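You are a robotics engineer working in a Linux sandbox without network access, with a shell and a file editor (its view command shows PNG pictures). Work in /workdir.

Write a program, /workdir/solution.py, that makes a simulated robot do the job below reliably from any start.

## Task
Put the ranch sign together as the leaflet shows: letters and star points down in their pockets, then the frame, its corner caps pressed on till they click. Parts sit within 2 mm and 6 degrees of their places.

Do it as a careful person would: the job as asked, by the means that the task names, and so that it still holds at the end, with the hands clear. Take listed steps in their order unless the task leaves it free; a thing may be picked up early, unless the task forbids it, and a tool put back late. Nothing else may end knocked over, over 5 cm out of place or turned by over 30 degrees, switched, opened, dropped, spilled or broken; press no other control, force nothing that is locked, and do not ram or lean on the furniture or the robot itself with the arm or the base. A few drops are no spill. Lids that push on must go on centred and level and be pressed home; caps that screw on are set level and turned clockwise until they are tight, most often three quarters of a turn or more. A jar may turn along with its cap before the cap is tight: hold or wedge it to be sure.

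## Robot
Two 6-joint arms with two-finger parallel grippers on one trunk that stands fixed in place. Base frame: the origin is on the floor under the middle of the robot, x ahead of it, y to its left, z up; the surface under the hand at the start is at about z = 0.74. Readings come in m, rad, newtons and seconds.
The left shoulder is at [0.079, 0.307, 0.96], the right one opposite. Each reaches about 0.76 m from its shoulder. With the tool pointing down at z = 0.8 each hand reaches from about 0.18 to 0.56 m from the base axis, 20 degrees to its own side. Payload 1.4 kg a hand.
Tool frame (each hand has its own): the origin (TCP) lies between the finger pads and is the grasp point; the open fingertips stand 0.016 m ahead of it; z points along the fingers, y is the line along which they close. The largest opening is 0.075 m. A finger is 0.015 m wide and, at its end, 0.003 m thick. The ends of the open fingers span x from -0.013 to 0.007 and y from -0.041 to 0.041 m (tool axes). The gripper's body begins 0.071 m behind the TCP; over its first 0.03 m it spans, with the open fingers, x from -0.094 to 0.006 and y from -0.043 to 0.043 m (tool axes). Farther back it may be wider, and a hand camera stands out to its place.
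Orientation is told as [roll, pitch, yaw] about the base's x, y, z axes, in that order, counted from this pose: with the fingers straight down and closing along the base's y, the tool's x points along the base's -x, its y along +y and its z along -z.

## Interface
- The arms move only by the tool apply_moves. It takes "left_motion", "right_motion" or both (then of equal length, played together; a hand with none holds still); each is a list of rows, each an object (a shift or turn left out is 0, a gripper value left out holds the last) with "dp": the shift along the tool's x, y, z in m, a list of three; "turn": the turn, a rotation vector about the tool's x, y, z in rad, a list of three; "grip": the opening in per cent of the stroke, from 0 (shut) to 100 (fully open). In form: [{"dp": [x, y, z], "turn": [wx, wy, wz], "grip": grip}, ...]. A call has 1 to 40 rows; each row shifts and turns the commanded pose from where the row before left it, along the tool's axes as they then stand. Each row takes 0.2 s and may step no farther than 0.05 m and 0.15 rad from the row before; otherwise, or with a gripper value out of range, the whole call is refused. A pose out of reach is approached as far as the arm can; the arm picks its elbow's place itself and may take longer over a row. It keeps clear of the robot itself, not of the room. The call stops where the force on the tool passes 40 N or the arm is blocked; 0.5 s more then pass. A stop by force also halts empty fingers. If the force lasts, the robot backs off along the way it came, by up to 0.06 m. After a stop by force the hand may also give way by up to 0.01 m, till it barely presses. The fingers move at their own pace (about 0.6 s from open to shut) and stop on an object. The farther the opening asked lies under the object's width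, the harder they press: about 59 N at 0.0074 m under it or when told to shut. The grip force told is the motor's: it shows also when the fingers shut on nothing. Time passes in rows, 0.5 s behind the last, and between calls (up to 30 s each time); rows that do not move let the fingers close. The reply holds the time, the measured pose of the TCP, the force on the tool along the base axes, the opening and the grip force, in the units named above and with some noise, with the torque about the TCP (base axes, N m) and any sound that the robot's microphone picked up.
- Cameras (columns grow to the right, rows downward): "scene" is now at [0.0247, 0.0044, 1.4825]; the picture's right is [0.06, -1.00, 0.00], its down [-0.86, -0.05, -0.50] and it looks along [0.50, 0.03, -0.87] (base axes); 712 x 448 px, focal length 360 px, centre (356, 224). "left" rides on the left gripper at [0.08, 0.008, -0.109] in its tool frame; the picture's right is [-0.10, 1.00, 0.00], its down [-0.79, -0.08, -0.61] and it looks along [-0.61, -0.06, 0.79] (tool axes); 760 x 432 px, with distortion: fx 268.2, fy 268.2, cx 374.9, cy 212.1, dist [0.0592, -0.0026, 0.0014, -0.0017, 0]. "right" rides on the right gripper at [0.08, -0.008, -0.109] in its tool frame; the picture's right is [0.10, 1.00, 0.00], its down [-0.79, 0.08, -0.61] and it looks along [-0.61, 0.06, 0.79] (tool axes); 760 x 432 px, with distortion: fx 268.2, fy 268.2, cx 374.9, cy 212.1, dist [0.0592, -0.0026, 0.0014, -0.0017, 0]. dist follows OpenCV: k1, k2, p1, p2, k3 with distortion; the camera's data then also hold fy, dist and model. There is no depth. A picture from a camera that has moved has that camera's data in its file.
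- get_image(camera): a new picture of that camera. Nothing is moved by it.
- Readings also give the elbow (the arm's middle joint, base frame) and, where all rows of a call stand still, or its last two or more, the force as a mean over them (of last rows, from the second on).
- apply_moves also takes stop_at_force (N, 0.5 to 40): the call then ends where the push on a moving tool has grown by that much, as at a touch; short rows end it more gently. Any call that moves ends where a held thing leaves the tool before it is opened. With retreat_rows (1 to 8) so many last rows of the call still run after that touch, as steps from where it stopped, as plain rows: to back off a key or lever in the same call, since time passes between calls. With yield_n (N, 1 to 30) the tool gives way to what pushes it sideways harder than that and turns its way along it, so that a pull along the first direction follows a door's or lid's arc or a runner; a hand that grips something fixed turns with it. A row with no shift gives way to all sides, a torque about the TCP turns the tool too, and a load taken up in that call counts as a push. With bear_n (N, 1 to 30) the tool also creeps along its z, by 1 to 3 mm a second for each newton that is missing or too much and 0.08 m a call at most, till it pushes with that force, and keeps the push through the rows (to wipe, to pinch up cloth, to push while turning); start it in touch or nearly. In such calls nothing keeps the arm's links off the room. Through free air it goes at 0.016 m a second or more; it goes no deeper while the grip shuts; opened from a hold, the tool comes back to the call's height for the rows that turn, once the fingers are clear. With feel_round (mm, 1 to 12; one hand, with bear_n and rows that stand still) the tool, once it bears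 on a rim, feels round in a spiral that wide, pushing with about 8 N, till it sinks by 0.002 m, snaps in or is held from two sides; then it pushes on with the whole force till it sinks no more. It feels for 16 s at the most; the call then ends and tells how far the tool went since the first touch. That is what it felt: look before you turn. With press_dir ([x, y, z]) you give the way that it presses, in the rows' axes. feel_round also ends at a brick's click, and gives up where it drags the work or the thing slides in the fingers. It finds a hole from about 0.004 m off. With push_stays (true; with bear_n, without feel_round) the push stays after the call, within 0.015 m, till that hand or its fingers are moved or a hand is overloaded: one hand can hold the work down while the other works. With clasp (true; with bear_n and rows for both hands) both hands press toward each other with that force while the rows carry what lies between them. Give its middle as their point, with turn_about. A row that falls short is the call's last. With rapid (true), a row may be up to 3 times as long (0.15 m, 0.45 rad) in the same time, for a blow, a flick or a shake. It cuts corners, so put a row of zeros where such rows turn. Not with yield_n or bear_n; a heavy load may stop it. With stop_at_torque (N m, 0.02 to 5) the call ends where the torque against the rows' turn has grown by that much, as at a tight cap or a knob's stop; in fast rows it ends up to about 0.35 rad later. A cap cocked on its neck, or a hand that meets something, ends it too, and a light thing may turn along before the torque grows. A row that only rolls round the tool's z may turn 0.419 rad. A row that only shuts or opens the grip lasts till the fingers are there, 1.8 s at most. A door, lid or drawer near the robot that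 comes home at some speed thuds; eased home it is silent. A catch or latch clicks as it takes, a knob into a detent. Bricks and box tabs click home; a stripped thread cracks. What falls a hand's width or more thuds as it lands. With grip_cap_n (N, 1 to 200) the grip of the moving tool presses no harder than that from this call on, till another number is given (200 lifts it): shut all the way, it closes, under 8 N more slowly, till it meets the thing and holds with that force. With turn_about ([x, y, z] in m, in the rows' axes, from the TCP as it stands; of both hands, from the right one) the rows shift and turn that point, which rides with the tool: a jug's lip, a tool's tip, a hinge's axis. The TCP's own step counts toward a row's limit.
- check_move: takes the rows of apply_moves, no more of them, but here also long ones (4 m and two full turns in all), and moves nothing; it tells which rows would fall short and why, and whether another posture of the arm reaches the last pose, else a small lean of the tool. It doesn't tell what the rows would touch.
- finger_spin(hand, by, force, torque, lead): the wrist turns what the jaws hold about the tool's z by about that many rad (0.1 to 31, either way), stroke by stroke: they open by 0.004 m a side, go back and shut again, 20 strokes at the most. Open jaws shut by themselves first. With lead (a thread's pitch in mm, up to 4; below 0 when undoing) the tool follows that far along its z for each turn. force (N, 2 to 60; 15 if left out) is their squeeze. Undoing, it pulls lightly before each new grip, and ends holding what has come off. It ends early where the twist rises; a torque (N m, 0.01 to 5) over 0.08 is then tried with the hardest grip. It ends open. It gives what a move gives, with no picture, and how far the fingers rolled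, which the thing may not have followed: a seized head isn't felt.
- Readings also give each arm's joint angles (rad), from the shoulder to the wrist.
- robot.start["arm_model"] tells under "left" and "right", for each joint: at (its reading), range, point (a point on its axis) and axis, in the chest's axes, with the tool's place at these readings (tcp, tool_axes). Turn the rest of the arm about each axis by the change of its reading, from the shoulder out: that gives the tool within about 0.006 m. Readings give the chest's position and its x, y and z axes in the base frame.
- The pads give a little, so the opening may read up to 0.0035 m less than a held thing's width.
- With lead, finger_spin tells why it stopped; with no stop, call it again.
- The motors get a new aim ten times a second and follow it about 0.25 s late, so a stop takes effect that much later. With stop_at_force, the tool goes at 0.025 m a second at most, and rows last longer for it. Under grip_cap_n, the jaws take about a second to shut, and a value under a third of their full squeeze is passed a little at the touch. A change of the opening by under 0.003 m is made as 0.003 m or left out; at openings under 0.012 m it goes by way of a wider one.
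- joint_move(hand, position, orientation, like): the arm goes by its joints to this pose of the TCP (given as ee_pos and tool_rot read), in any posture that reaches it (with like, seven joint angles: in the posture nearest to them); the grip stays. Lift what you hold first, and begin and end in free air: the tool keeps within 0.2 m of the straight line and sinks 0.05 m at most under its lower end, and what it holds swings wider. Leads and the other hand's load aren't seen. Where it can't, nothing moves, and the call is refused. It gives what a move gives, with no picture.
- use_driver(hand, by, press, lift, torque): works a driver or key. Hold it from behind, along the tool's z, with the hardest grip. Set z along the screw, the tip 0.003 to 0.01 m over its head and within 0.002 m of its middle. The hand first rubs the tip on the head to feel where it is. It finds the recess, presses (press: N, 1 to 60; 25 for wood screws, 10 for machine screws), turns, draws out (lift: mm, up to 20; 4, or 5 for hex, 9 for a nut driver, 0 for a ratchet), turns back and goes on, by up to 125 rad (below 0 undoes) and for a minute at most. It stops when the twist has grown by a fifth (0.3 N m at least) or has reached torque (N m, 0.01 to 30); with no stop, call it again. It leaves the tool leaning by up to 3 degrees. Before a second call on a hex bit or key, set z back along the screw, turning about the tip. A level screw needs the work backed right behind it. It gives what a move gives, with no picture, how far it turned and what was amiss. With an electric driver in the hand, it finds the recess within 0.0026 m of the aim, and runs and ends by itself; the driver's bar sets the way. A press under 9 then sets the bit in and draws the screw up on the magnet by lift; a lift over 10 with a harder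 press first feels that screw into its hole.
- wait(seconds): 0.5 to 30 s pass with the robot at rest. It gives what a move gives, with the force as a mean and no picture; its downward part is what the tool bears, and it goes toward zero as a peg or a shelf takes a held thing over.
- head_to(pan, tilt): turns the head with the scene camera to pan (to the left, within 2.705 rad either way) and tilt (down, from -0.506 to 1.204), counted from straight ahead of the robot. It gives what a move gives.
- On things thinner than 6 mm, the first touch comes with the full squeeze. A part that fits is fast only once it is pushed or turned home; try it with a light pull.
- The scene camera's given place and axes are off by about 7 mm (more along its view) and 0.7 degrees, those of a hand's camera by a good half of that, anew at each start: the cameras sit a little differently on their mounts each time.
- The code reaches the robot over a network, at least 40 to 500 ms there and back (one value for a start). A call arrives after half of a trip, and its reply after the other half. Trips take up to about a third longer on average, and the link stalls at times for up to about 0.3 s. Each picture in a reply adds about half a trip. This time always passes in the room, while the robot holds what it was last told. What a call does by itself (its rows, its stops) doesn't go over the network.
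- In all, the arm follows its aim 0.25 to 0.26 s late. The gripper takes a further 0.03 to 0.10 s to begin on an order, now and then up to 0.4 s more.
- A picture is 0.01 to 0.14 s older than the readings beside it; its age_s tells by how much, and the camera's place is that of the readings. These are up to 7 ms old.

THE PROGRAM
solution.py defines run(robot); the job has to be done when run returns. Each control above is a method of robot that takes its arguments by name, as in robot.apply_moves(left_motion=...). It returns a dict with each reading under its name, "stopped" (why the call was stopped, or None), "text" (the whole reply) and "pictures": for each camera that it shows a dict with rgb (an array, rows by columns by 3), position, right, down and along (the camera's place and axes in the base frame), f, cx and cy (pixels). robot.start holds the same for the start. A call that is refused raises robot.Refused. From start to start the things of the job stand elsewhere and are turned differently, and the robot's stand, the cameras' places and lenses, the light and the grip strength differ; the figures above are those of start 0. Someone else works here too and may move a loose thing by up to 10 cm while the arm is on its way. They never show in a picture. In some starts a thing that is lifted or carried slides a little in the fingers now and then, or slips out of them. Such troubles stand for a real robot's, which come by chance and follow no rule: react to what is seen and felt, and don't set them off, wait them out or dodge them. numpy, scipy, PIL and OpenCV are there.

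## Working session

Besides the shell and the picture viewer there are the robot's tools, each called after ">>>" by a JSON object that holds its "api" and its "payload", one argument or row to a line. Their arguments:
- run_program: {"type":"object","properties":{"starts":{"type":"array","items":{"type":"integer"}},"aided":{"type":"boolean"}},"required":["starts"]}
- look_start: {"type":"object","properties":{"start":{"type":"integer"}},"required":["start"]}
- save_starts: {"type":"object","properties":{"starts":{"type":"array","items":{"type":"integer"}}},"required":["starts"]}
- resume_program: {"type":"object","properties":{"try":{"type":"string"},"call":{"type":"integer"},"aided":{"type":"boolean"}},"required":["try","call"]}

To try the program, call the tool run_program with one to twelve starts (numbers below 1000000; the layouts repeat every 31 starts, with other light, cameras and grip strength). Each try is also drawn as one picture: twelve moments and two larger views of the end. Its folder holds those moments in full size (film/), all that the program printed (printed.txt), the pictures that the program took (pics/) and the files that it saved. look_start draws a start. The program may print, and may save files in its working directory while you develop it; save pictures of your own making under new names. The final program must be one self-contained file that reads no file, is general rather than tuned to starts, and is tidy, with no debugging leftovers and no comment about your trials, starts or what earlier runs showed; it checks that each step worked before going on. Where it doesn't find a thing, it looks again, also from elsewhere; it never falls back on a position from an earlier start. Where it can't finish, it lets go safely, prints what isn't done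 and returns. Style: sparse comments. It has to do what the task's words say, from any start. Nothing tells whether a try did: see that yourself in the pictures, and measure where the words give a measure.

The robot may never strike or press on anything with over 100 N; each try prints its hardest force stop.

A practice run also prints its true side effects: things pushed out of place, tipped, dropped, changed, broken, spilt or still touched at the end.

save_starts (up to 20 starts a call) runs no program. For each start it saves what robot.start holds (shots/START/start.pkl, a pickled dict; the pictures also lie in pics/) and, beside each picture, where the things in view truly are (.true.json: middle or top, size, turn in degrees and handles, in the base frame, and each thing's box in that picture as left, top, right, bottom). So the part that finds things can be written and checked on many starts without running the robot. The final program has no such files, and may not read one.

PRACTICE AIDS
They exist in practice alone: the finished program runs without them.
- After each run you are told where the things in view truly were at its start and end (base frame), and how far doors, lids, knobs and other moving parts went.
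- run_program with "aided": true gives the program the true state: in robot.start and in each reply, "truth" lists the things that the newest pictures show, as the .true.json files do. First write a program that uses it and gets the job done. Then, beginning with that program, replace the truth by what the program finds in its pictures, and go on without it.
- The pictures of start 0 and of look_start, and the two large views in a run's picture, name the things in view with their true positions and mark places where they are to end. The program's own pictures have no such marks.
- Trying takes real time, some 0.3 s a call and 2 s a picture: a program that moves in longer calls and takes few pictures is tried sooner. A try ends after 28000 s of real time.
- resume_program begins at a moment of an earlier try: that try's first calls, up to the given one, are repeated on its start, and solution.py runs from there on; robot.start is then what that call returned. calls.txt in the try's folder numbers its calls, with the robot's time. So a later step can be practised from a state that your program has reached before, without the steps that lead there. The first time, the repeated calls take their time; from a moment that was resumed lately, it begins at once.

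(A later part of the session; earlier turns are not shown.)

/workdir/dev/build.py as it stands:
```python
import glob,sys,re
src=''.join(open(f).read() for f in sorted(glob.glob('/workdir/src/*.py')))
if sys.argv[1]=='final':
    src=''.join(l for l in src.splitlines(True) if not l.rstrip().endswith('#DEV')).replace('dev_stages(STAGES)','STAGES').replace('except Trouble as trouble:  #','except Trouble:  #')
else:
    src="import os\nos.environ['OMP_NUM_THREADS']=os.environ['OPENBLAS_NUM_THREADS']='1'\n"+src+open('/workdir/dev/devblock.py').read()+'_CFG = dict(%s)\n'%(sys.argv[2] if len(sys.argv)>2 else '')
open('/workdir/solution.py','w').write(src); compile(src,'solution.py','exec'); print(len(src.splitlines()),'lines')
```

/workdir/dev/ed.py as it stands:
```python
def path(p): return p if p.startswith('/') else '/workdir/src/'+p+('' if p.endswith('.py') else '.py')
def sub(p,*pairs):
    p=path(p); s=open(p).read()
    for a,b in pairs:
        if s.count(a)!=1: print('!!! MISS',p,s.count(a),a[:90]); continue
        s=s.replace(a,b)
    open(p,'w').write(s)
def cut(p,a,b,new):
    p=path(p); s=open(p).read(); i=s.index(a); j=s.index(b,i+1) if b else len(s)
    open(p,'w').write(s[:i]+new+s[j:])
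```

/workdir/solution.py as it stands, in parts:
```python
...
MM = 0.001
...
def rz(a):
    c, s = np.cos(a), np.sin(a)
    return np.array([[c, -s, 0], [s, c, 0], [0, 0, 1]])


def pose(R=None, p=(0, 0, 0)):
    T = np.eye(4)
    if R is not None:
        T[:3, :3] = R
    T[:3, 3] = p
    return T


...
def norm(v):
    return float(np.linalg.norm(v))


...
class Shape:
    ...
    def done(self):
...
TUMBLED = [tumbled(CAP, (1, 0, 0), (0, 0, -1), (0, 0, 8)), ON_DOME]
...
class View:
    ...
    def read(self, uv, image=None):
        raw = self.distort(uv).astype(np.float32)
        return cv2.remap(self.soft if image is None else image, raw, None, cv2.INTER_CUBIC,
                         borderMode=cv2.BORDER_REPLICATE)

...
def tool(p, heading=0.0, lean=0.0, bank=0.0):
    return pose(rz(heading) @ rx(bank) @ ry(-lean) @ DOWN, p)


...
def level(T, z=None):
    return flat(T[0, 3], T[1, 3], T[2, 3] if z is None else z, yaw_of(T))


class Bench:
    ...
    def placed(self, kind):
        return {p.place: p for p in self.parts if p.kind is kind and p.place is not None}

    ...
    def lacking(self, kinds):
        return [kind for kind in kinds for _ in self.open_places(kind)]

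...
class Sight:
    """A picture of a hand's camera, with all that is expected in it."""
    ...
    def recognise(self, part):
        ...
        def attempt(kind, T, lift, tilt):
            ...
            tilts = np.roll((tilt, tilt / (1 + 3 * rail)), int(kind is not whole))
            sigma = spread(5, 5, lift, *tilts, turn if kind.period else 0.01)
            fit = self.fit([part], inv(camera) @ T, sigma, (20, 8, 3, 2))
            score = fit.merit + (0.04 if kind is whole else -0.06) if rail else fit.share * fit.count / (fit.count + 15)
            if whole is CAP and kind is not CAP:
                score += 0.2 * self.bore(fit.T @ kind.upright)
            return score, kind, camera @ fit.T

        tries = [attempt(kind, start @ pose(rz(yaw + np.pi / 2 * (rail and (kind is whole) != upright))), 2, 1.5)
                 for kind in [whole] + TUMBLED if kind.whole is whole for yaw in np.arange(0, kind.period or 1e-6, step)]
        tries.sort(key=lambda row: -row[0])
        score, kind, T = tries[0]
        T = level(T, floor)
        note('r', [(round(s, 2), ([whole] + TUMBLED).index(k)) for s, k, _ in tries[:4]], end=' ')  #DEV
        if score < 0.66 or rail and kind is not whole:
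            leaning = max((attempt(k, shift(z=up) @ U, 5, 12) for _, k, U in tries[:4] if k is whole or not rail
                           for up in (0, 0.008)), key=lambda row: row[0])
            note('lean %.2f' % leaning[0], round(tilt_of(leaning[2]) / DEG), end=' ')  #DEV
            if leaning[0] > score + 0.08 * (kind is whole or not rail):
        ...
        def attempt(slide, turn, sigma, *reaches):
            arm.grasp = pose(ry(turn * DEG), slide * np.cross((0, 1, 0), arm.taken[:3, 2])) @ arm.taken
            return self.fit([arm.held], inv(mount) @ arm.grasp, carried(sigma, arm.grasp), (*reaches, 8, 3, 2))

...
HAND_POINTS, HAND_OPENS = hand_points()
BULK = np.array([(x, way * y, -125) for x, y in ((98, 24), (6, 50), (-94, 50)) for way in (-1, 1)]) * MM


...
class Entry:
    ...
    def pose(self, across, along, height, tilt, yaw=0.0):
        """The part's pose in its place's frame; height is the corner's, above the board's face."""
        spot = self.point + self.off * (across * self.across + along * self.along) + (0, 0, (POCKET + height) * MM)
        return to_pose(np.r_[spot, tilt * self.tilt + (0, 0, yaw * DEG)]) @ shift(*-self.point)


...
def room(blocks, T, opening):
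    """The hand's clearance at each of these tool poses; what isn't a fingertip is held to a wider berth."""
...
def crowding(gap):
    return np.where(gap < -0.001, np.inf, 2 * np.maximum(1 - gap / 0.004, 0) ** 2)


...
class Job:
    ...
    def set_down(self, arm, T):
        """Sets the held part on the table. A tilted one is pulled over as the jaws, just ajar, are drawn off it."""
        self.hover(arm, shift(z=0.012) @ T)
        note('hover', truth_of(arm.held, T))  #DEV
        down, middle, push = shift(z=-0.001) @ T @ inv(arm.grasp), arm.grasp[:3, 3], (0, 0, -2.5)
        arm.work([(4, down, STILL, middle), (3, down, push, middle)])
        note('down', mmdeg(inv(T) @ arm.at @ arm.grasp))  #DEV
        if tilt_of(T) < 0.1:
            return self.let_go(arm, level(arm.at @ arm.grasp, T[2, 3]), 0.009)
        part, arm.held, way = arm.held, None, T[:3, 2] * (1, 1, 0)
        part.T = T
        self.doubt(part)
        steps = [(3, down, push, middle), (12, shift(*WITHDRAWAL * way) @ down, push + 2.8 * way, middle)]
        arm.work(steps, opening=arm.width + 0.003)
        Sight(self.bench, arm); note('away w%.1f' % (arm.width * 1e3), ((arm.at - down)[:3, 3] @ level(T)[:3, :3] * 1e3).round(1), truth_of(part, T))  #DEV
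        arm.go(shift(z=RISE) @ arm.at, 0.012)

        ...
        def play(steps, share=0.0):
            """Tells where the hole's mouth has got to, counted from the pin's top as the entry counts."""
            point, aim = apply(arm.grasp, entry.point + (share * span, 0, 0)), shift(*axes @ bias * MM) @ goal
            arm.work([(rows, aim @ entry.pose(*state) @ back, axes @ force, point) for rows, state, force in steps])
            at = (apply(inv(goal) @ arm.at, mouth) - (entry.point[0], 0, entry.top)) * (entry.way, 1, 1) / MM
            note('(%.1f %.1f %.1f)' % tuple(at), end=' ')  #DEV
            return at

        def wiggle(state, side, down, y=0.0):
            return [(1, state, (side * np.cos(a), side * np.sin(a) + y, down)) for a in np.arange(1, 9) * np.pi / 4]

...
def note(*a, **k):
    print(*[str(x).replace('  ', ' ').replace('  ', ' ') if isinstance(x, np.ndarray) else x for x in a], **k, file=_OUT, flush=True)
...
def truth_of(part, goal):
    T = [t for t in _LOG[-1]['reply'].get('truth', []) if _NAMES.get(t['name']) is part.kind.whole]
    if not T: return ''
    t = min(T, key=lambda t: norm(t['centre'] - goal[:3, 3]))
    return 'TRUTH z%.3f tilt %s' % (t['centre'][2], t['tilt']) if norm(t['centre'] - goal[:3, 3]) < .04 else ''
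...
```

```bash
cd /workdir/dev; cat > e15f.py <<'E'
from ed import *
sub('h_plan',("""BULK = np.array([(x, way * y, -125) for x, y in ((98, 24), (6, 50), (-94, 50)) for way in (-1, 1)]) * MM
""","""BULK = np.array([(x, way * y, z) for x, y, z in ((98, 24, -125), (6, 50, -125), (-94, 50, -125), (-44, 0, -230))
                 for way in (-1, 1)]) * MM
"""))
sub('i_job',("""        Sight(self.bench, arm); note('away w%.1f' % (arm.width * 1e3), ((arm.at - down)[:3, 3] @ level(T)[:3, :3] * 1e3).round(1), truth_of(part, T))  #DEV
""",""),("""        note('hover', truth_of(arm.held, T))  #DEV
""",""))
E
PYTHONPATH=. python e15f.py; python build.py final; cd ..; awk 'length>120{print FILENAME":"NR": "length": "$0}' solution.py; python -m pyflakes solution.py 2>&1 | head; sed -n 1,98p solution.py
```

```text
2202 lines
solution.py:1100: 121:                  for kind in [whole] + TUMBLED if kind.whole is whole for yaw in np.arange(0, kind.period or 1e-6, step)]
solution.py:1530: 122:         cost = cost + np.where((slack < spare) | (margin < 0.05), np.inf, stretch + np.maximum(1 - margin / 0.25, 0) ** 2)
solution.py:1589: 124:             cost += np.array([2.0 * all((place + k) % 5 not in placed for k in (-1, 1)) for place, _ in self.ends])[:, None]
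solution.py:1625: 121:         far = np.min([np.linalg.norm((poses[..., :3, 3] - arm.body.shoulder)[..., :2], axis=-1) for arm in self.arms], 0)
solution.py:1643: 124:         checked, copies = np.zeros(cost.shape, bool), round(2 * np.pi / self.kind.period) if self.kind.period else self.YAWS
solution.py:1657: 124:             cost[hs, spot, yaws] += crowding(room(self.blocks, poses[spot, yaws] @ self.tools[hs], self.widths[hs] + 0.008))
solution.py:1874: 121:             poses = np.array([tool((*spot, z), heading + turn * arm.sign, lean + more) for more in (0, 0.15, 0.3, 0.45)])
solution.py:2028: 123:         play([(6, end, (0, 0, 1.5)), *wiggle(end, 3, 2.5, outward), *shoves, (3, (0, 0, -entry.depth, 0), (0, 0, 1))], 0.1)
solution.py:2198: 133:             print("Not done. Still to be placed:", ", ".join(f"{name} x{n}" for name, n in lacking.items()) or "none, but unchecked")
python3.13: No module named pyflakes
from collections import Counter
from contextlib import suppress
from itertools import product

import numpy as np
import cv2
from scipy.ndimage import gaussian_filter1d, maximum_filter1d
from scipy.spatial.transform import Rotation

cv2.setNumThreads(1)
MM = 0.001
DEG = np.pi / 180


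# ---------------------------------------------------------------- poses

def rx(a):
    c, s = np.cos(a), np.sin(a)
    return np.array([[1, 0, 0], [0, c, -s], [0, s, c]])


def ry(a):
    c, s = np.cos(a), np.sin(a)
    return np.array([[c, 0, s], [0, 1, 0], [-s, 0, c]])


def rz(a):
    c, s = np.cos(a), np.sin(a)
    return np.array([[c, -s, 0], [s, c, 0], [0, 0, 1]])


def pose(R=None, p=(0, 0, 0)):
    T = np.eye(4)
    if R is not None:
        T[:3, :3] = R
    T[:3, 3] = p
    return T


def shift(x=0.0, y=0.0, z=0.0):
    return pose(None, (x, y, z))


def flat(x, y, z, yaw):
    return pose(rz(yaw), (x, y, z))


def inv(T):
    return pose(T[:3, :3].T, -T[:3, :3].T @ T[:3, 3])


def apply(T, X):
    return np.asarray(X) @ T[:3, :3].T + T[:3, 3]


def to_pose(v):
    return pose(cv2.Rodrigues(np.array(v[3:], float))[0], v[:3])


def to_vec(T):
    return np.r_[T[:3, 3], Rotation.from_matrix(T[:3, :3]).as_rotvec()]


def tidy(T):
    u, _, v = np.linalg.svd(T[:3, :3])
    return pose(u @ v, T[:3, 3])


def between(A, B, part):
    return A @ to_pose(part * to_vec(inv(A) @ B))


def yaw_of(T):
    return np.arctan2(T[1, 0] - T[0, 1], T[0, 0] + T[1, 1])


def tilt_of(T):
    return np.arccos(np.clip(T[2, 2], -1, 1))


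def wrap(a, period=2 * np.pi):
    return (a + period / 2) % period - period / 2


def norm(v):
    return float(np.linalg.norm(v))


def spread(x, y, z, tilt_x, tilt_y, yaw):
    """A pose's uncertainty, given in mm and degrees."""
    return np.array([x * MM, y * MM, z * MM, tilt_x * DEG, tilt_y * DEG, yaw * DEG])


def carried(sigma, T):
    """The covariance of a pose T that rides on a frame with this uncertainty."""
    A = np.kron(np.eye(2), T[:3, :3].T)
    A[:3, 3:] = T[:3, :3].T @ np.cross(np.eye(3), T[:3, 3]).T
    return A * sigma ** 2 @ A.T
```

```bash
cd /workdir; cat src/g_survey.py | grep -v '#DEV'; sed -n 110,226p src/d_view.py | grep -v '#DEV'
```

```text
# ---------------------------------------------------------------- the table from the head's camera

CELL = 0.002
TABLE = np.array([(-0.64, -0.218), (0.64, -0.218), (0.64, 0.46), (-0.64, 0.46)])


def ramp(x, zero, one):
    return np.clip((x - zero) / (one - zero), 0, 1).astype(np.float32)


def disc(size):
    return cv2.getStructuringElement(cv2.MORPH_ELLIPSE, (size, size))


def blobs(mask, least):
    _, labels, stats, _ = cv2.connectedComponentsWithStats(mask.astype(np.uint8))
    return [np.argwhere(labels == k)[:, ::-1] for k in np.argsort(-stats[:, 4]) if k and stats[k, 4] >= least]


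class Chart:
    """A picture laid flat on a level plane; columns run along x and rows along y."""

    def __init__(self, view, camera, low, high, z, cell=CELL):
        self.eye, self.low, self.z, self.cell = camera[:3, 3], np.array(low), z, cell
        self.xy = np.stack(np.meshgrid(*(np.arange(a, b, cell) for a, b in zip(low, high))), -1)
        uv = view.project(apply(inv(camera), np.insert(self.xy, 2, z, -1)))
        self.rgb, self.seen = view.read(uv.clip(-1e4, 1e4), view.rgb), view.inside(uv)

    def cast(self, X, z):
        """Where the rays through these points meet another height."""
        return self.eye + (X - self.eye) * (self.eye[2] - z) / np.maximum(self.eye[2] - X[..., 2:], 0.02)

    def cells(self, X):
        return (self.cast(X, self.z)[..., :2] - self.low) / self.cell

    def point(self, cell, z):
        return self.cast(np.insert(self.low + np.array(cell) * self.cell, 2, self.z, -1), z)

    def cover(self, X, grow=0):
        mask = np.zeros(self.seen.shape, np.uint8)
        cv2.fillConvexPoly(mask, np.round(hull(self.cells(X))).astype(np.int32), 1)
        return cv2.dilate(mask, disc(1 + 2 * grow)) > 0

    def turned(self, image, yaw):
        """The image turned so that the direction yaw runs along its rows, and the way back."""
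        size = int(np.hypot(*image.shape))
        M = np.c_[rz(yaw)[:2, :2], np.array(image.shape[::-1]) / 2 - rz(yaw)[:2, :2] @ (size / 2, size / 2)]
        return cv2.warpAffine(image, M, (size, size), flags=cv2.INTER_LINEAR | cv2.WARP_INVERSE_MAP), M


def best_of(score):
    _, top, _, at = cv2.minMaxLoc(score)
    return top, np.array(at, float)


def find_board(view):
    chart = Chart(view, view.told, (0.22, -0.4), (0.85, 0.5), FACE_Z, 0.004)
    r, g, b = np.moveaxis(chart.rgb / np.median(chart.rgb[chart.seen], 0), -1, 0)
    brown, found = np.float32((r > 1.25 * b) & (r > 1.1 * g) & chart.seen), []
    for yaw in np.arange(-120, -59, 4) * DEG:
        image, back = chart.turned(brown, yaw)
        top, at = best_of(2 * cv2.blur(image, (89, 67)) - cv2.blur(image, (99, 77)))
        found.append((top, yaw, *chart.point(back @ (*at, 1), FACE_Z)))
    _, yaw, x, y, z = max(found)
    return flat(x, y, z, yaw)


class Survey:
    """Finds the loose parts, and whatever else stands on the table, by their colours and outlines."""

    def __init__(self, view, bench=None, hands=(), camera=None, kinds=KINDS):
        self.view, self.bench, self.kinds = view, bench or Bench(find_board(view)), kinds
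        self.camera = self.aim_camera(bench is None) if camera is None else camera
        if self.camera is None:
            return
        bench = self.bench
        table = apply(bench.board, np.insert(TABLE, 2, TABLE_Z - FACE_Z, 1))
        chart = self.chart = Chart(view, self.camera, table.min(0)[:2] - 0.05, table.max(0)[:2] + 0.03, FACE_Z)
        self.known = (chart.cover(table) | chart.cover(table + (0, 0, 0.018))) & chart.seen
        self.board = chart.cover(apply(bench.board, BOARD.V), 1)
        r, g, b = np.moveaxis(chart.rgb / self.table_grey(), -1, 0)
        brightest = np.maximum(r, np.maximum(g, b))
        self.cream, self.red = ramp(np.minimum(g, b), 1.12, 1.42), ramp(r - 1.9 * g + 0.5 * b, -0.1, 0.2)
        self.wood = ramp(r - b, 0.25, 0.5) * ramp(g, 0.7, 0.9) * ramp(np.abs(b / (g + 0.01) - 0.68), 0.17, 0.1)
        self.dark = ramp(brightest, 0.72, 0.5) * ramp(r - b, 0.2, 0.08)
        self.vivid = brightest - np.minimum(r, np.minimum(g, b)) > 0.35
        self.known &= cv2.morphologyEx(np.uint8(brightest < 0.62) * ~self.board, cv2.MORPH_OPEN, disc(17)) == 0
        if camera is None:
            bench.leaflet = self.find_leaflet() or bench.leaflet
        if bench.leaflet:
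            self.known &= ~chart.cover(bench.leaflet.sheet, 2)
        for points in hands:
            self.known &= ~chart.cover(points, 3)
        for part in bench.parts:
            if part.kind.whole in kinds:
                self.known &= ~chart.cover(apply(part.T, part.kind.shape.V), 1)

    def aim_camera(self, first):
        """Where the camera is, by the board's outline. The first picture fixes the board's own place."""
        bench, told = self.bench, self.view.told
        rows = [row for row in bench.scenery(told) if row[2] is True or row[2].place is not None]
        fit = self.view.fit([row[:2] for row in rows], range(len(rows)), inv(told) @ bench.board,
                            spread(15, 15, 8, 0.7, 0.7, 2), (16, 8, 3, 2), 3)
        if fit.share < 0.4:
            return None
        if first:
            bench.board = level(told @ fit.T, FACE_Z)
        return bench.board @ inv(fit.T)

    def table_grey(self):
        rgb, free = self.chart.rgb, self.known & ~self.board
        grey = np.median(rgb[free], 0)
        n = rgb / grey
        bare = np.float32(free & (np.ptp(n, axis=-1) < 0.15) & (n[..., 1] > 0.6) & (n[..., 1] < 1.25))
        return (cv2.blur(rgb * bare[..., None], (41, 41)) + 0.1 * grey) / (cv2.blur(bare, (41, 41)) + 0.1)[..., None]

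    def find_leaflet(self):
        """The upright white sheet, as an obstacle that leans back from its foot."""
        view, chart = self.view, self.chart
        grey = np.median(chart.rgb[self.known & ~self.board], 0)
        white = np.uint8((view.even > np.minimum(1.35 * grey, 235)).all(-1))
        white[int(0.62 * view.h):] = 0
        for pixels in blobs(white, 1500)[:3]:
            outline = np.float32(hull(pixels))
            quad = cv2.approxPolyDP(outline, 0.03 * cv2.arcLength(outline, True), True)[:, 0]
            if len(quad) != 4:
                continue
            quad = quad[np.argsort(-quad[:, 1])]
            rays = apply(self.camera, np.c_[(quad - view.c) / view.f, np.ones(4)])
            A, B, C, D = chart.cast(rays, TABLE_Z)
            if not 0.2 < norm(A - B) < 0.6 or norm(A + B - 2 * self.bench.board[:3, 3]) > 0.9:
                continue
            top = np.clip(chart.eye[2] - (chart.eye[2] - TABLE_Z) * norm(A - B) / norm(C - D), 0.9, 1.1)
            C, D = chart.cast(rays[2:], top)
            along = (B - A) / norm(B - A)
            normal = np.cross(along, (C + D - A - B) / 2)
            normal *= np.sign(normal @ (chart.eye - A)) / norm(normal)
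            back = -0.25 * normal[:2] / norm(normal[:2])
            feet = [A[:2] - 0.005 * along[:2], B[:2] + 0.005 * along[:2]]
            block = Block(feet + [p + back for p in feet], top, (normal, normal @ A + 0.005))
            block.sheet = np.array([A, B, C, D])
            return block

    def stencil(self, kind, T, origin, size):
        """Weights for a part's look at T: for its top or whole outline, and against a rim round it."""
        X, fine = apply(T, kind.shape.V), np.zeros((4 * size, 4 * size), np.uint8)
        cells = self.chart.cells(X) - origin
        loops = [cells[loop] for loop in kind.shape.faces[-1][0]] if kind in LETTER_KINDS else [hull(cells)]
        cv2.fillPoly(fine, [np.round(4 * loop + 1.5).astype(np.int32) for loop in loops], 255)
        inside = cv2.GaussianBlur(cv2.resize(fine, (size, size), interpolation=cv2.INTER_AREA) / np.float32(255),
                                  (0, 0), 0.6)
        weights = (2 * inside - 1) * cv2.dilate(np.uint8(inside > 0.5), disc(7))
        return np.float32(weights / np.abs(weights).sum())

    def small_parts(self, kinds, colour):
        """Candidates as (score, part) at each patch of this colour."""
        chart, found = self.chart, []
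        size = 2 * int(kinds[0].radius / CELL + 9)
        field = np.pad((2 * colour - 1) * self.known, size)
        solid = cv2.morphologyEx(np.uint8(colour * self.known > 0.5), cv2.MORPH_OPEN, disc(3))
        for cells in blobs(cv2.morphologyEx(solid, cv2.MORPH_CLOSE, disc(5)), 25)[:14]:
            middle = cells.mean(0).round()
            low, high = np.minimum(cells.min(0) + 3, middle - 6), np.maximum(cells.max(0) - 3, middle + 6)
            (x0, y0), (x1, y1) = (low + size // 2).astype(int), (high + 3 * size // 2).astype(int)
            floor = self.bench.floor(chart.point(middle, FACE_Z + 0.01))
            spot = chart.point(middle, floor + 0.012)
            for kind in kinds:
                yaws = np.arange(0, kind.period or 1e-6, 7.5 * DEG)
                scores = np.array([cv2.matchTemplate(field[y0:y1, x0:x1], self.stencil(
                    kind, flat(*spot[:2], floor, yaw), middle - size // 2, size), cv2.TM_CCORR) for yaw in yaws])
                for _ in range(1 + int(len(cells) * CELL ** 2 > 2.2 * kind.radius ** 2) * 2):
                    k, j, i = np.unravel_index(scores.argmax(), scores.shape)
                    at = chart.point(low + (i, j), floor + 0.012)
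                    found.append((scores[k, j, i], Part(kind, flat(*at[:2], floor, yaws[k]))))
                    scores[:, max(j - 6, 0):j + 7, max(i - 6, 0):i + 7] = -1
        return found

    def rails(self):
        chart, found = self.chart, []
        face = chart.cover(apply(self.bench.board, np.insert(box(0.16, 0.114), 2, 0, 1)), 0)
        field = np.float32((2 * self.wood - 1) * (self.known & (face | ~self.board)))
        field = cv2.resize(field, None, fx=0.5, fy=0.5, interpolation=cv2.INTER_AREA)
        for yaw in np.arange(0, 180, 1.5) * DEG:
            image, back = chart.turned(field, yaw)
            for kind in (LONG, SHORT):
                n = 2 * int(kind.outline[:, 0].max() / CELL / 2) + 1
                inside, longer, wider = (cv2.boxFilter(image, -1, size, normalize=False)
                                         for size in ((n, 5), (n + 12, 5), (n, 9)))
                score = (0.5 * inside / (5 * n) - 0.3 * (longer - inside) / 60 - 0.2 * (wider - inside) / (4 * n))
                score[inside < 0.3 * 5 * n] = 0
                for _ in range(3):
                    top, at = best_of(score)
                    if top < 0.4:
                        break
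                    cv2.rectangle(score, tuple((at - (n, 3)).astype(int)), tuple((at + (n, 3)).astype(int)), 0, -1)
                    cell = 2 * (back @ (*at, 1)) + 0.5
                    floor = self.bench.floor(chart.point(cell, FACE_Z + 0.016))
                    found.append((top, Part(kind, flat(*chart.point(cell, floor + 0.016)[:2], floor, yaw))))
        return found

    def loose_parts(self):
        """The best candidates that don't overlap, no more of a kind than are still to be placed."""
        found = (self.small_parts(LETTER_KINDS, self.cream) + self.small_parts([STAR], self.red)
                 + self.small_parts([CAP], self.dark) + self.rails())
        parts, taken = [], np.zeros(self.known.shape, bool)
        for score, part in sorted(found, key=lambda row: -row[0]):
            kind = part.kind
            if (score < 0.45 or kind not in self.kinds or any(alike(p, part) for p in self.bench.ruled_out)
                    or sum(p.kind.whole is kind for p in parts + self.bench.parts) >= len(kind.places)):
                continue
            cover = self.chart.cover(apply(part.T, np.insert(kind.outline, 2, kind.height, 1)))
            if (cover & taken).sum() < 0.25 * cover.sum():
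                parts.append(part)
                taken |= cover
        return parts

    def obstacles(self, parts):
        chart, rest = self.chart, (self.vivid | (self.cream > 0.5)) & self.known & ~self.board
        for part in parts:
            rest &= ~chart.cover(apply(part.T, part.kind.shape.V), 4)
        things = [chart.point(cells, TABLE_Z + 0.012)[:, :2] for cells in blobs(cv2.erode(np.uint8(rest), disc(3)), 60)]
        return [Block(grown(hull(P), 0.003), TABLE_Z + 0.045) for P in things]
        depth = np.maximum(apply(T, (A + B) / 2)[:, 2], 0.1)
        n = np.maximum(np.linalg.norm(B - A, axis=1) * self.f / depth / gap, 1).astype(int)
        e = np.repeat(np.arange(len(live)), n)
        s = (np.arange(n.sum()) - np.repeat(np.cumsum(n) - n, n) + 0.5) / n[e]
        return live[e], A[e] + (B - A)[e] * s[:, None], (B - A)[e]

    def measure(self, items, moving, reach, gap, trust):
        """Slides the painted profile of each edge point across the picture and scores each shift."""
        ids, firsts, colours = self.paint(items)
        rows = []
        for k in moving:
            shape, T = items[k]
            edge, P, along = self.edge_points(shape, T, gap)
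            rows.append(np.c_[apply(T, P), along @ T[:3, :3].T, shape.edges[edge, 2:] + firsts[k]])
        rows = np.vstack(rows)
        rows = rows[(rows[:, 2] > 0.03) & self.inside(self.project(rows[:, :3]), 5)]
        if len(rows) < 6:
            return None
        X = rows[:, :3]
        uv = self.project(X)
        colours = self.tint(ids, colours, uv, trust) @ VIVID
        t = self.project(X + 0.01 * rows[:, 3:6]) - uv
        t /= np.linalg.norm(t, axis=1, keepdims=True) + 1e-12
        n = t[:, ::-1] * (1, -1)

        def grid(across):
            return (uv[:, None, None] + n[:, None, None] * across[:, None, None]
                    + t[:, None, None] * np.array([-1.0, 0, 1])[:, None])

        across = np.arange(-(HALF + 1) * 4, (HALF + 1) * 4 + 1) / 4
        fine = np.round((grid(across) + 0.5) * FINE - 0.5).astype(int)
        faces = ids[fine[..., 1].clip(0, self.h * FINE - 1), fine[..., 0].clip(0, self.w * FINE - 1)]
        middle = faces[:, np.abs(across) <= 0.5, 1]
        keep = ((middle == rows[:, 6:7]) | (middle == rows[:, 7:8])).any(1)
        model, m = colours[faces].mean(2), len(across) // 2
        model[:, m - 1], model[:, m + 1] = model[:, m - 2], model[:, m + 2]
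        model[:, m] = (model[:, m - 2] + model[:, m + 2]) / 2
        model = 4 * gaussian_filter1d(model, 4 * 0.95, axis=1, order=1, mode="nearest")[:, 4:-4:2]
        taper = np.cos(np.linspace(-1.2, 1.2, model.shape[1]))[:, None] ** 2
        power = (model ** 2 * taper).sum((1, 2))
        keep &= power > 40
        if keep.sum() < 6:
            return None
        X, uv, n, t, model, power = (v[keep] for v in (X, uv, n, t, model, power))
        spots = grid(np.arange(-(reach + HALF) * 2 - 1, (reach + HALF) * 2 + 2) / 2)
        seen = self.read(spots.reshape(len(X), -1, 2)).reshape(len(X), -1, 3, 3).mean(2)
        seen = np.lib.stride_tricks.sliding_window_view(seen[:, 2:] - seen[:, :-2], model.shape[1], axis=1)
        dot = np.einsum("jdck,jkc->jd", seen, (model * taper).astype(np.float32))
        own = np.einsum("jdck,jdck,k->jd", seen, seen, taper[:, 0].astype(np.float32))
        score = dot / np.sqrt(power[:, None] * (own + 0.04 * power[:, None] + 25))
        return X, n, score.clip(0, 1) ** 2, dot / np.sqrt(power[:, None])

    def slopes(self, X, n, frame):
        """How far each edge point moves across its edge as the frame shifts and turns."""
        z = X[:, 2:]
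        g = np.c_[n, -(n * X[:, :2]).sum(1, keepdims=True) / z] * self.f / z
        g = g @ frame[:3, :3]
        return np.c_[g, np.cross(apply(inv(frame), X), g)]

    @staticmethod
    def peaks(score, strength, expect, width):
        reach = (score.shape[1] - 1) / 4
        at = np.arange(score.shape[1]) / 2 - reach
        top = np.zeros(score.shape, bool)
        top[:, 1:-1] = (strength[:, 1:-1] >= strength[:, :-2]) & (strength[:, 1:-1] > strength[:, 2:])
        k = (top * score * np.exp(-0.5 * ((at - expect[:, None]) / width) ** 2)).argmax(1).clip(1, len(at) - 2)
        j = np.arange(len(k))
        a, b, c = strength[j, k - 1], strength[j, k], strength[j, k + 1]
        off = at[k] + (0.25 * (a - c) / np.minimum(a - 2 * b + c, -1e-6)).clip(-0.5, 0.5)
        return off, score[j, k] * top[j, k], b

    def fit(self, items, moving, frame, sigma, reaches=(6, 3, 2), gap=4.0):
        """Moves the items numbered in moving, which ride on frame, onto their edges in the picture."""
        items, total, rng, frame = list(items), np.zeros(6), np.random.default_rng(0), tidy(frame)
        info = np.diag(1 / sigma ** 2) if sigma.ndim == 1 else np.linalg.inv(sigma)
        root, start, result = np.linalg.cholesky(np.linalg.inv(info)), frame, Fit(frame)
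        for turn, reach in enumerate(reaches):
            found = self.measure(items, moving, reach, gap * (1 + (reach > 8)), 1 if turn and reach <= 3 else 0.3)
            if found is None:
                return Fit(frame)
            X, n, score, strength = found
            J, step = self.slopes(X, n, frame), np.zeros(6)
            if reach > 4:
                step = self.search(J, score, reach, root * (1 if turn == 0 else 0.4), rng)
            for width in (2.0, 1.2, 0.8, 0.6):
                off, quality, contrast = self.peaks(score, strength, J @ step, 1.5 * width)
                miss = off - J @ step
                w = quality ** 2 / (0.16 + (4 / np.maximum(contrast, 1)) ** 2) / (1 + (miss / width) ** 2) ** 2 / 2
                H = J.T * w @ J + info
                step = np.linalg.solve(H, J.T * w @ off - info @ total)
            move = frame @ to_pose(step) @ inv(frame)
            frame = tidy(move @ frame)
            total = to_vec(inv(start) @ frame)
            for k in moving:
                items[k] = (items[k][0], move @ items[k][1])
            good = (quality > 0.45) & (np.abs(off - J @ step) < 0.8)
            sway = (J @ np.linalg.inv(J.T @ J + info) * J).sum(1)
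            merit = (good.mean() + sway @ good / sway.sum()) / 2 * good.sum() / (good.sum() + 40)
            result = Fit(frame, np.linalg.inv(H), float(good.mean()), int(good.sum()), merit)
        return result

    @staticmethod
    def search(J, score, reach, root, rng):
        rows, best, size = np.arange(len(J))[:, None], np.zeros((6, 1)), 1.0
        back = np.linalg.inv(root)
        weight = np.sqrt((J @ np.linalg.inv(J.T @ J + back.T @ back) * J).sum(1))
        weight /= weight.sum() + 1e-12
        scale = min(1.0, 0.6 * reach / np.median(np.linalg.norm(J @ root, axis=1)))
        for blur, count in ((reach / 5, 1500), (reach / 8, 600), (reach / 14, 400), (0.6, 300)):
            field = gaussian_filter1d(maximum_filter1d(score ** 2, 1 + 2 * int(blur), 1), 2 * max(blur, 0.6), 1)
            field = np.pad(field, ((0, 0), (1, 1)))
            tries = np.c_[best, best[:, rng.integers(best.shape[1], size=count)]
                          + scale * size * root @ rng.standard_normal((6, count))]
            k = np.round(2 * (J @ tries + reach) + 1).astype(int).clip(0, field.shape[1] - 1)
            value = weight @ field[rows, k] - 0.003 * ((back @ tries) ** 2).sum(0)
            best, size = tries[:, np.argsort(-value)[:8]], size * 0.45
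        return best[:, 0]
```

```bash
cd /workdir/dev; cat > e15g.py <<'E'
from ed import *
sub('a_geom',("from collections import Counter\n",'''"""Assembles the ranch sign: letters and star points, then the rails, then the corner caps.

The head's camera finds the parts. The hands' cameras calibrate the arms on the board, and measure each part
before it is taken, while it is held and after it is placed.
"""
from collections import Counter
'''))
sub('f_bench',("""        tries = [attempt(kind, start @ pose(rz(yaw + np.pi / 2 * (rail and (kind is whole) != upright))), 2, 1.5)
                 for kind in [whole] + TUMBLED if kind.whole is whole for yaw in np.arange(0, kind.period or 1e-6, step)]
""","""        lies = [whole] + [kind for kind in TUMBLED if kind.whole is whole]
        tries = [attempt(kind, start @ pose(rz(yaw + np.pi / 2 * (rail and (kind is whole) != upright))), 2, 1.5)
                 for kind in lies for yaw in np.arange(0, kind.period or 1e-6, step)]
"""))
sub('h_plan',("""        cost = cost + np.where((slack < spare) | (margin < 0.05), np.inf, stretch + np.maximum(1 - margin / 0.25, 0) ** 2)
""","""        cramp = np.maximum(1 - margin / 0.25, 0) ** 2
        cost = cost + np.where((slack < spare) | (margin < 0.05), np.inf, stretch + cramp)
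"""),("""            cost += np.array([2.0 * all((place + k) % 5 not in placed for k in (-1, 1)) for place, _ in self.ends])[:, None]
""","""            alone = [all((place + k) % 5 not in placed for k in (-1, 1)) for place, _ in self.ends]
            cost += 2.0 * np.array(alone)[:, None]
"""),("""        far = np.min([np.linalg.norm((poses[..., :3, 3] - arm.body.shoulder)[..., :2], axis=-1) for arm in self.arms], 0)
""","""        far = np.min([np.linalg.norm(poses[..., :2, 3] - arm.body.shoulder[:2], axis=-1) for arm in self.arms], 0)
"""),("""        checked, copies = np.zeros(cost.shape, bool), round(2 * np.pi / self.kind.period) if self.kind.period else self.YAWS
""","""        checked = np.zeros(cost.shape, bool)
        copies = round(2 * np.pi / self.kind.period) if self.kind.period else self.YAWS
"""),("""            cost[hs, spot, yaws] += crowding(room(self.blocks, poses[spot, yaws] @ self.tools[hs], self.widths[hs] + 0.008))
""","""            gaps = room(self.blocks, poses[spot, yaws] @ self.tools[hs], self.widths[hs] + 0.008)
            cost[hs, spot, yaws] += crowding(gaps)
"""))
sub('i_job',("""            poses = np.array([tool((*spot, z), heading + turn * arm.sign, lean + more) for more in (0, 0.15, 0.3, 0.45)])
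""","""            poses = np.array([tool((*spot, z), heading + turn * arm.sign, lean + 0.15 * more) for more in range(4)])
"""),("""        play([(6, end, (0, 0, 1.5)), *wiggle(end, 3, 2.5, outward), *shoves, (3, (0, 0, -entry.depth, 0), (0, 0, 1))], 0.1)
""","""        rest = (3, (0, 0, -entry.depth, 0), (0, 0, 1))
        play([(6, end, (0, 0, 1.5)), *wiggle(end, 3, 2.5, outward), *shoves, rest], 0.1)
"""),("""            print("Not done. Still to be placed:", ", ".join(f"{name} x{n}" for name, n in lacking.items()) or "none, but unchecked")
""","""            listed = ", ".join(f"{name} x{n}" for name, n in lacking.items())
            print("Not done:", f"still to be placed are {listed}" if listed else "the last check didn't succeed")
"""))
E
PYTHONPATH=. python e15g.py; python build.py final; cd ..; awk 'length>120{print NR": "length}' solution.py; python - <<'E'
import ast,re,collections
s=open('/workdir/solution.py').read(); t=ast.parse(s)
c=collections.Counter(re.findall(r'[A-Za-z_]\w*',s))
names=set()
for n in ast.walk(t):
    if isinstance(n,(ast.FunctionDef,ast.ClassDef)): names.add(n.name)
    if isinstance(n,ast.Name) and isinstance(n.ctx,ast.Store): names.add(n.id)
    if isinstance(n,ast.Attribute) and isinstance(n.ctx,ast.Store): names.add(n.attr)
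    if isinstance(n,ast.alias): names.add(n.asname or n.name)
print('once:',[n for n in names if c[n]==1])
import builtins,importlib.util
sp=importlib.util.spec_from_file_location('s','/workdir/solution.py'); m=importlib.util.module_from_spec(sp); sp.loader.exec_module(m)
args={a.arg for n in ast.walk(t) if isinstance(n,ast.arguments) for a in n.args+n.kwonlyargs+[x for x in (n.vararg,n.kwarg) if x]}
print('undefined:',{n.id for n in ast.walk(t) if isinstance(n,ast.Name) and isinstance(n.ctx,ast.Load)}-names-args-set(dir(builtins))-set(dir(m)))
print([l for l in s.splitlines() if '#' in l and '-----' not in l])
E
grep -n "score\b" solution.py | grep "part.score\|p.score"
```

```text
2214 lines
once: []
undefined: {'refusal'}
["# The left gripper's outlines as its camera sees them (tool axes, mm), each with the way it goes as the jaws open."]
```

```bash
cd /workdir; ls; wc -l solution.py; head -60 solution.py; ls runs | tail -20
```

```text
dev
final_034.py
pics
runs
shots
solution.py
src
src_015
src_016
src_017
src_021
src_026
src_027
src_031
src_041
src_047
start0
view
2214 solution.py
"""Assembles the ranch sign: letters and star points, then the rails, then the corner caps.

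The head's camera finds the parts. The hands' cameras calibrate the arms on the board, and measure each part
before it is taken, while it is held and after it is placed.
"""
from collections import Counter
from contextlib import suppress
from itertools import product

import numpy as np
import cv2
from scipy.ndimage import gaussian_filter1d, maximum_filter1d
from scipy.spatial.transform import Rotation

cv2.setNumThreads(1)
MM = 0.001
DEG = np.pi / 180


# ---------------------------------------------------------------- poses

def rx(a):
    c, s = np.cos(a), np.sin(a)
    return np.array([[1, 0, 0], [0, c, -s], [0, s, c]])


def ry(a):
    c, s = np.cos(a), np.sin(a)
    return np.array([[c, 0, s], [0, 1, 0], [-s, 0, c]])


def rz(a):
    c, s = np.cos(a), np.sin(a)
    return np.array([[c, -s, 0], [s, c, 0], [0, 0, 1]])


def pose(R=None, p=(0, 0, 0)):
    T = np.eye(4)
    if R is not None:
        T[:3, :3] = R
    T[:3, 3] = p
    return T


def shift(x=0.0, y=0.0, z=0.0):
    return pose(None, (x, y, z))


def flat(x, y, z, yaw):
    return pose(rz(yaw), (x, y, z))


def inv(T):
    return pose(T[:3, :3].T, -T[:3, :3].T @ T[:3, 3])


def apply(T, X):
    return np.asarray(X) @ T[:3, :3].T + T[:3, 3]


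043_start298
044_start236
045_start236
046_start236
047_start234
047_start236
047_start265
047_start267
048_start200
048_start205
048_start216
048_start223
049_start200
049_start205
049_start216
049_start223
050_start200
050_start205
050_start216
050_start223
```

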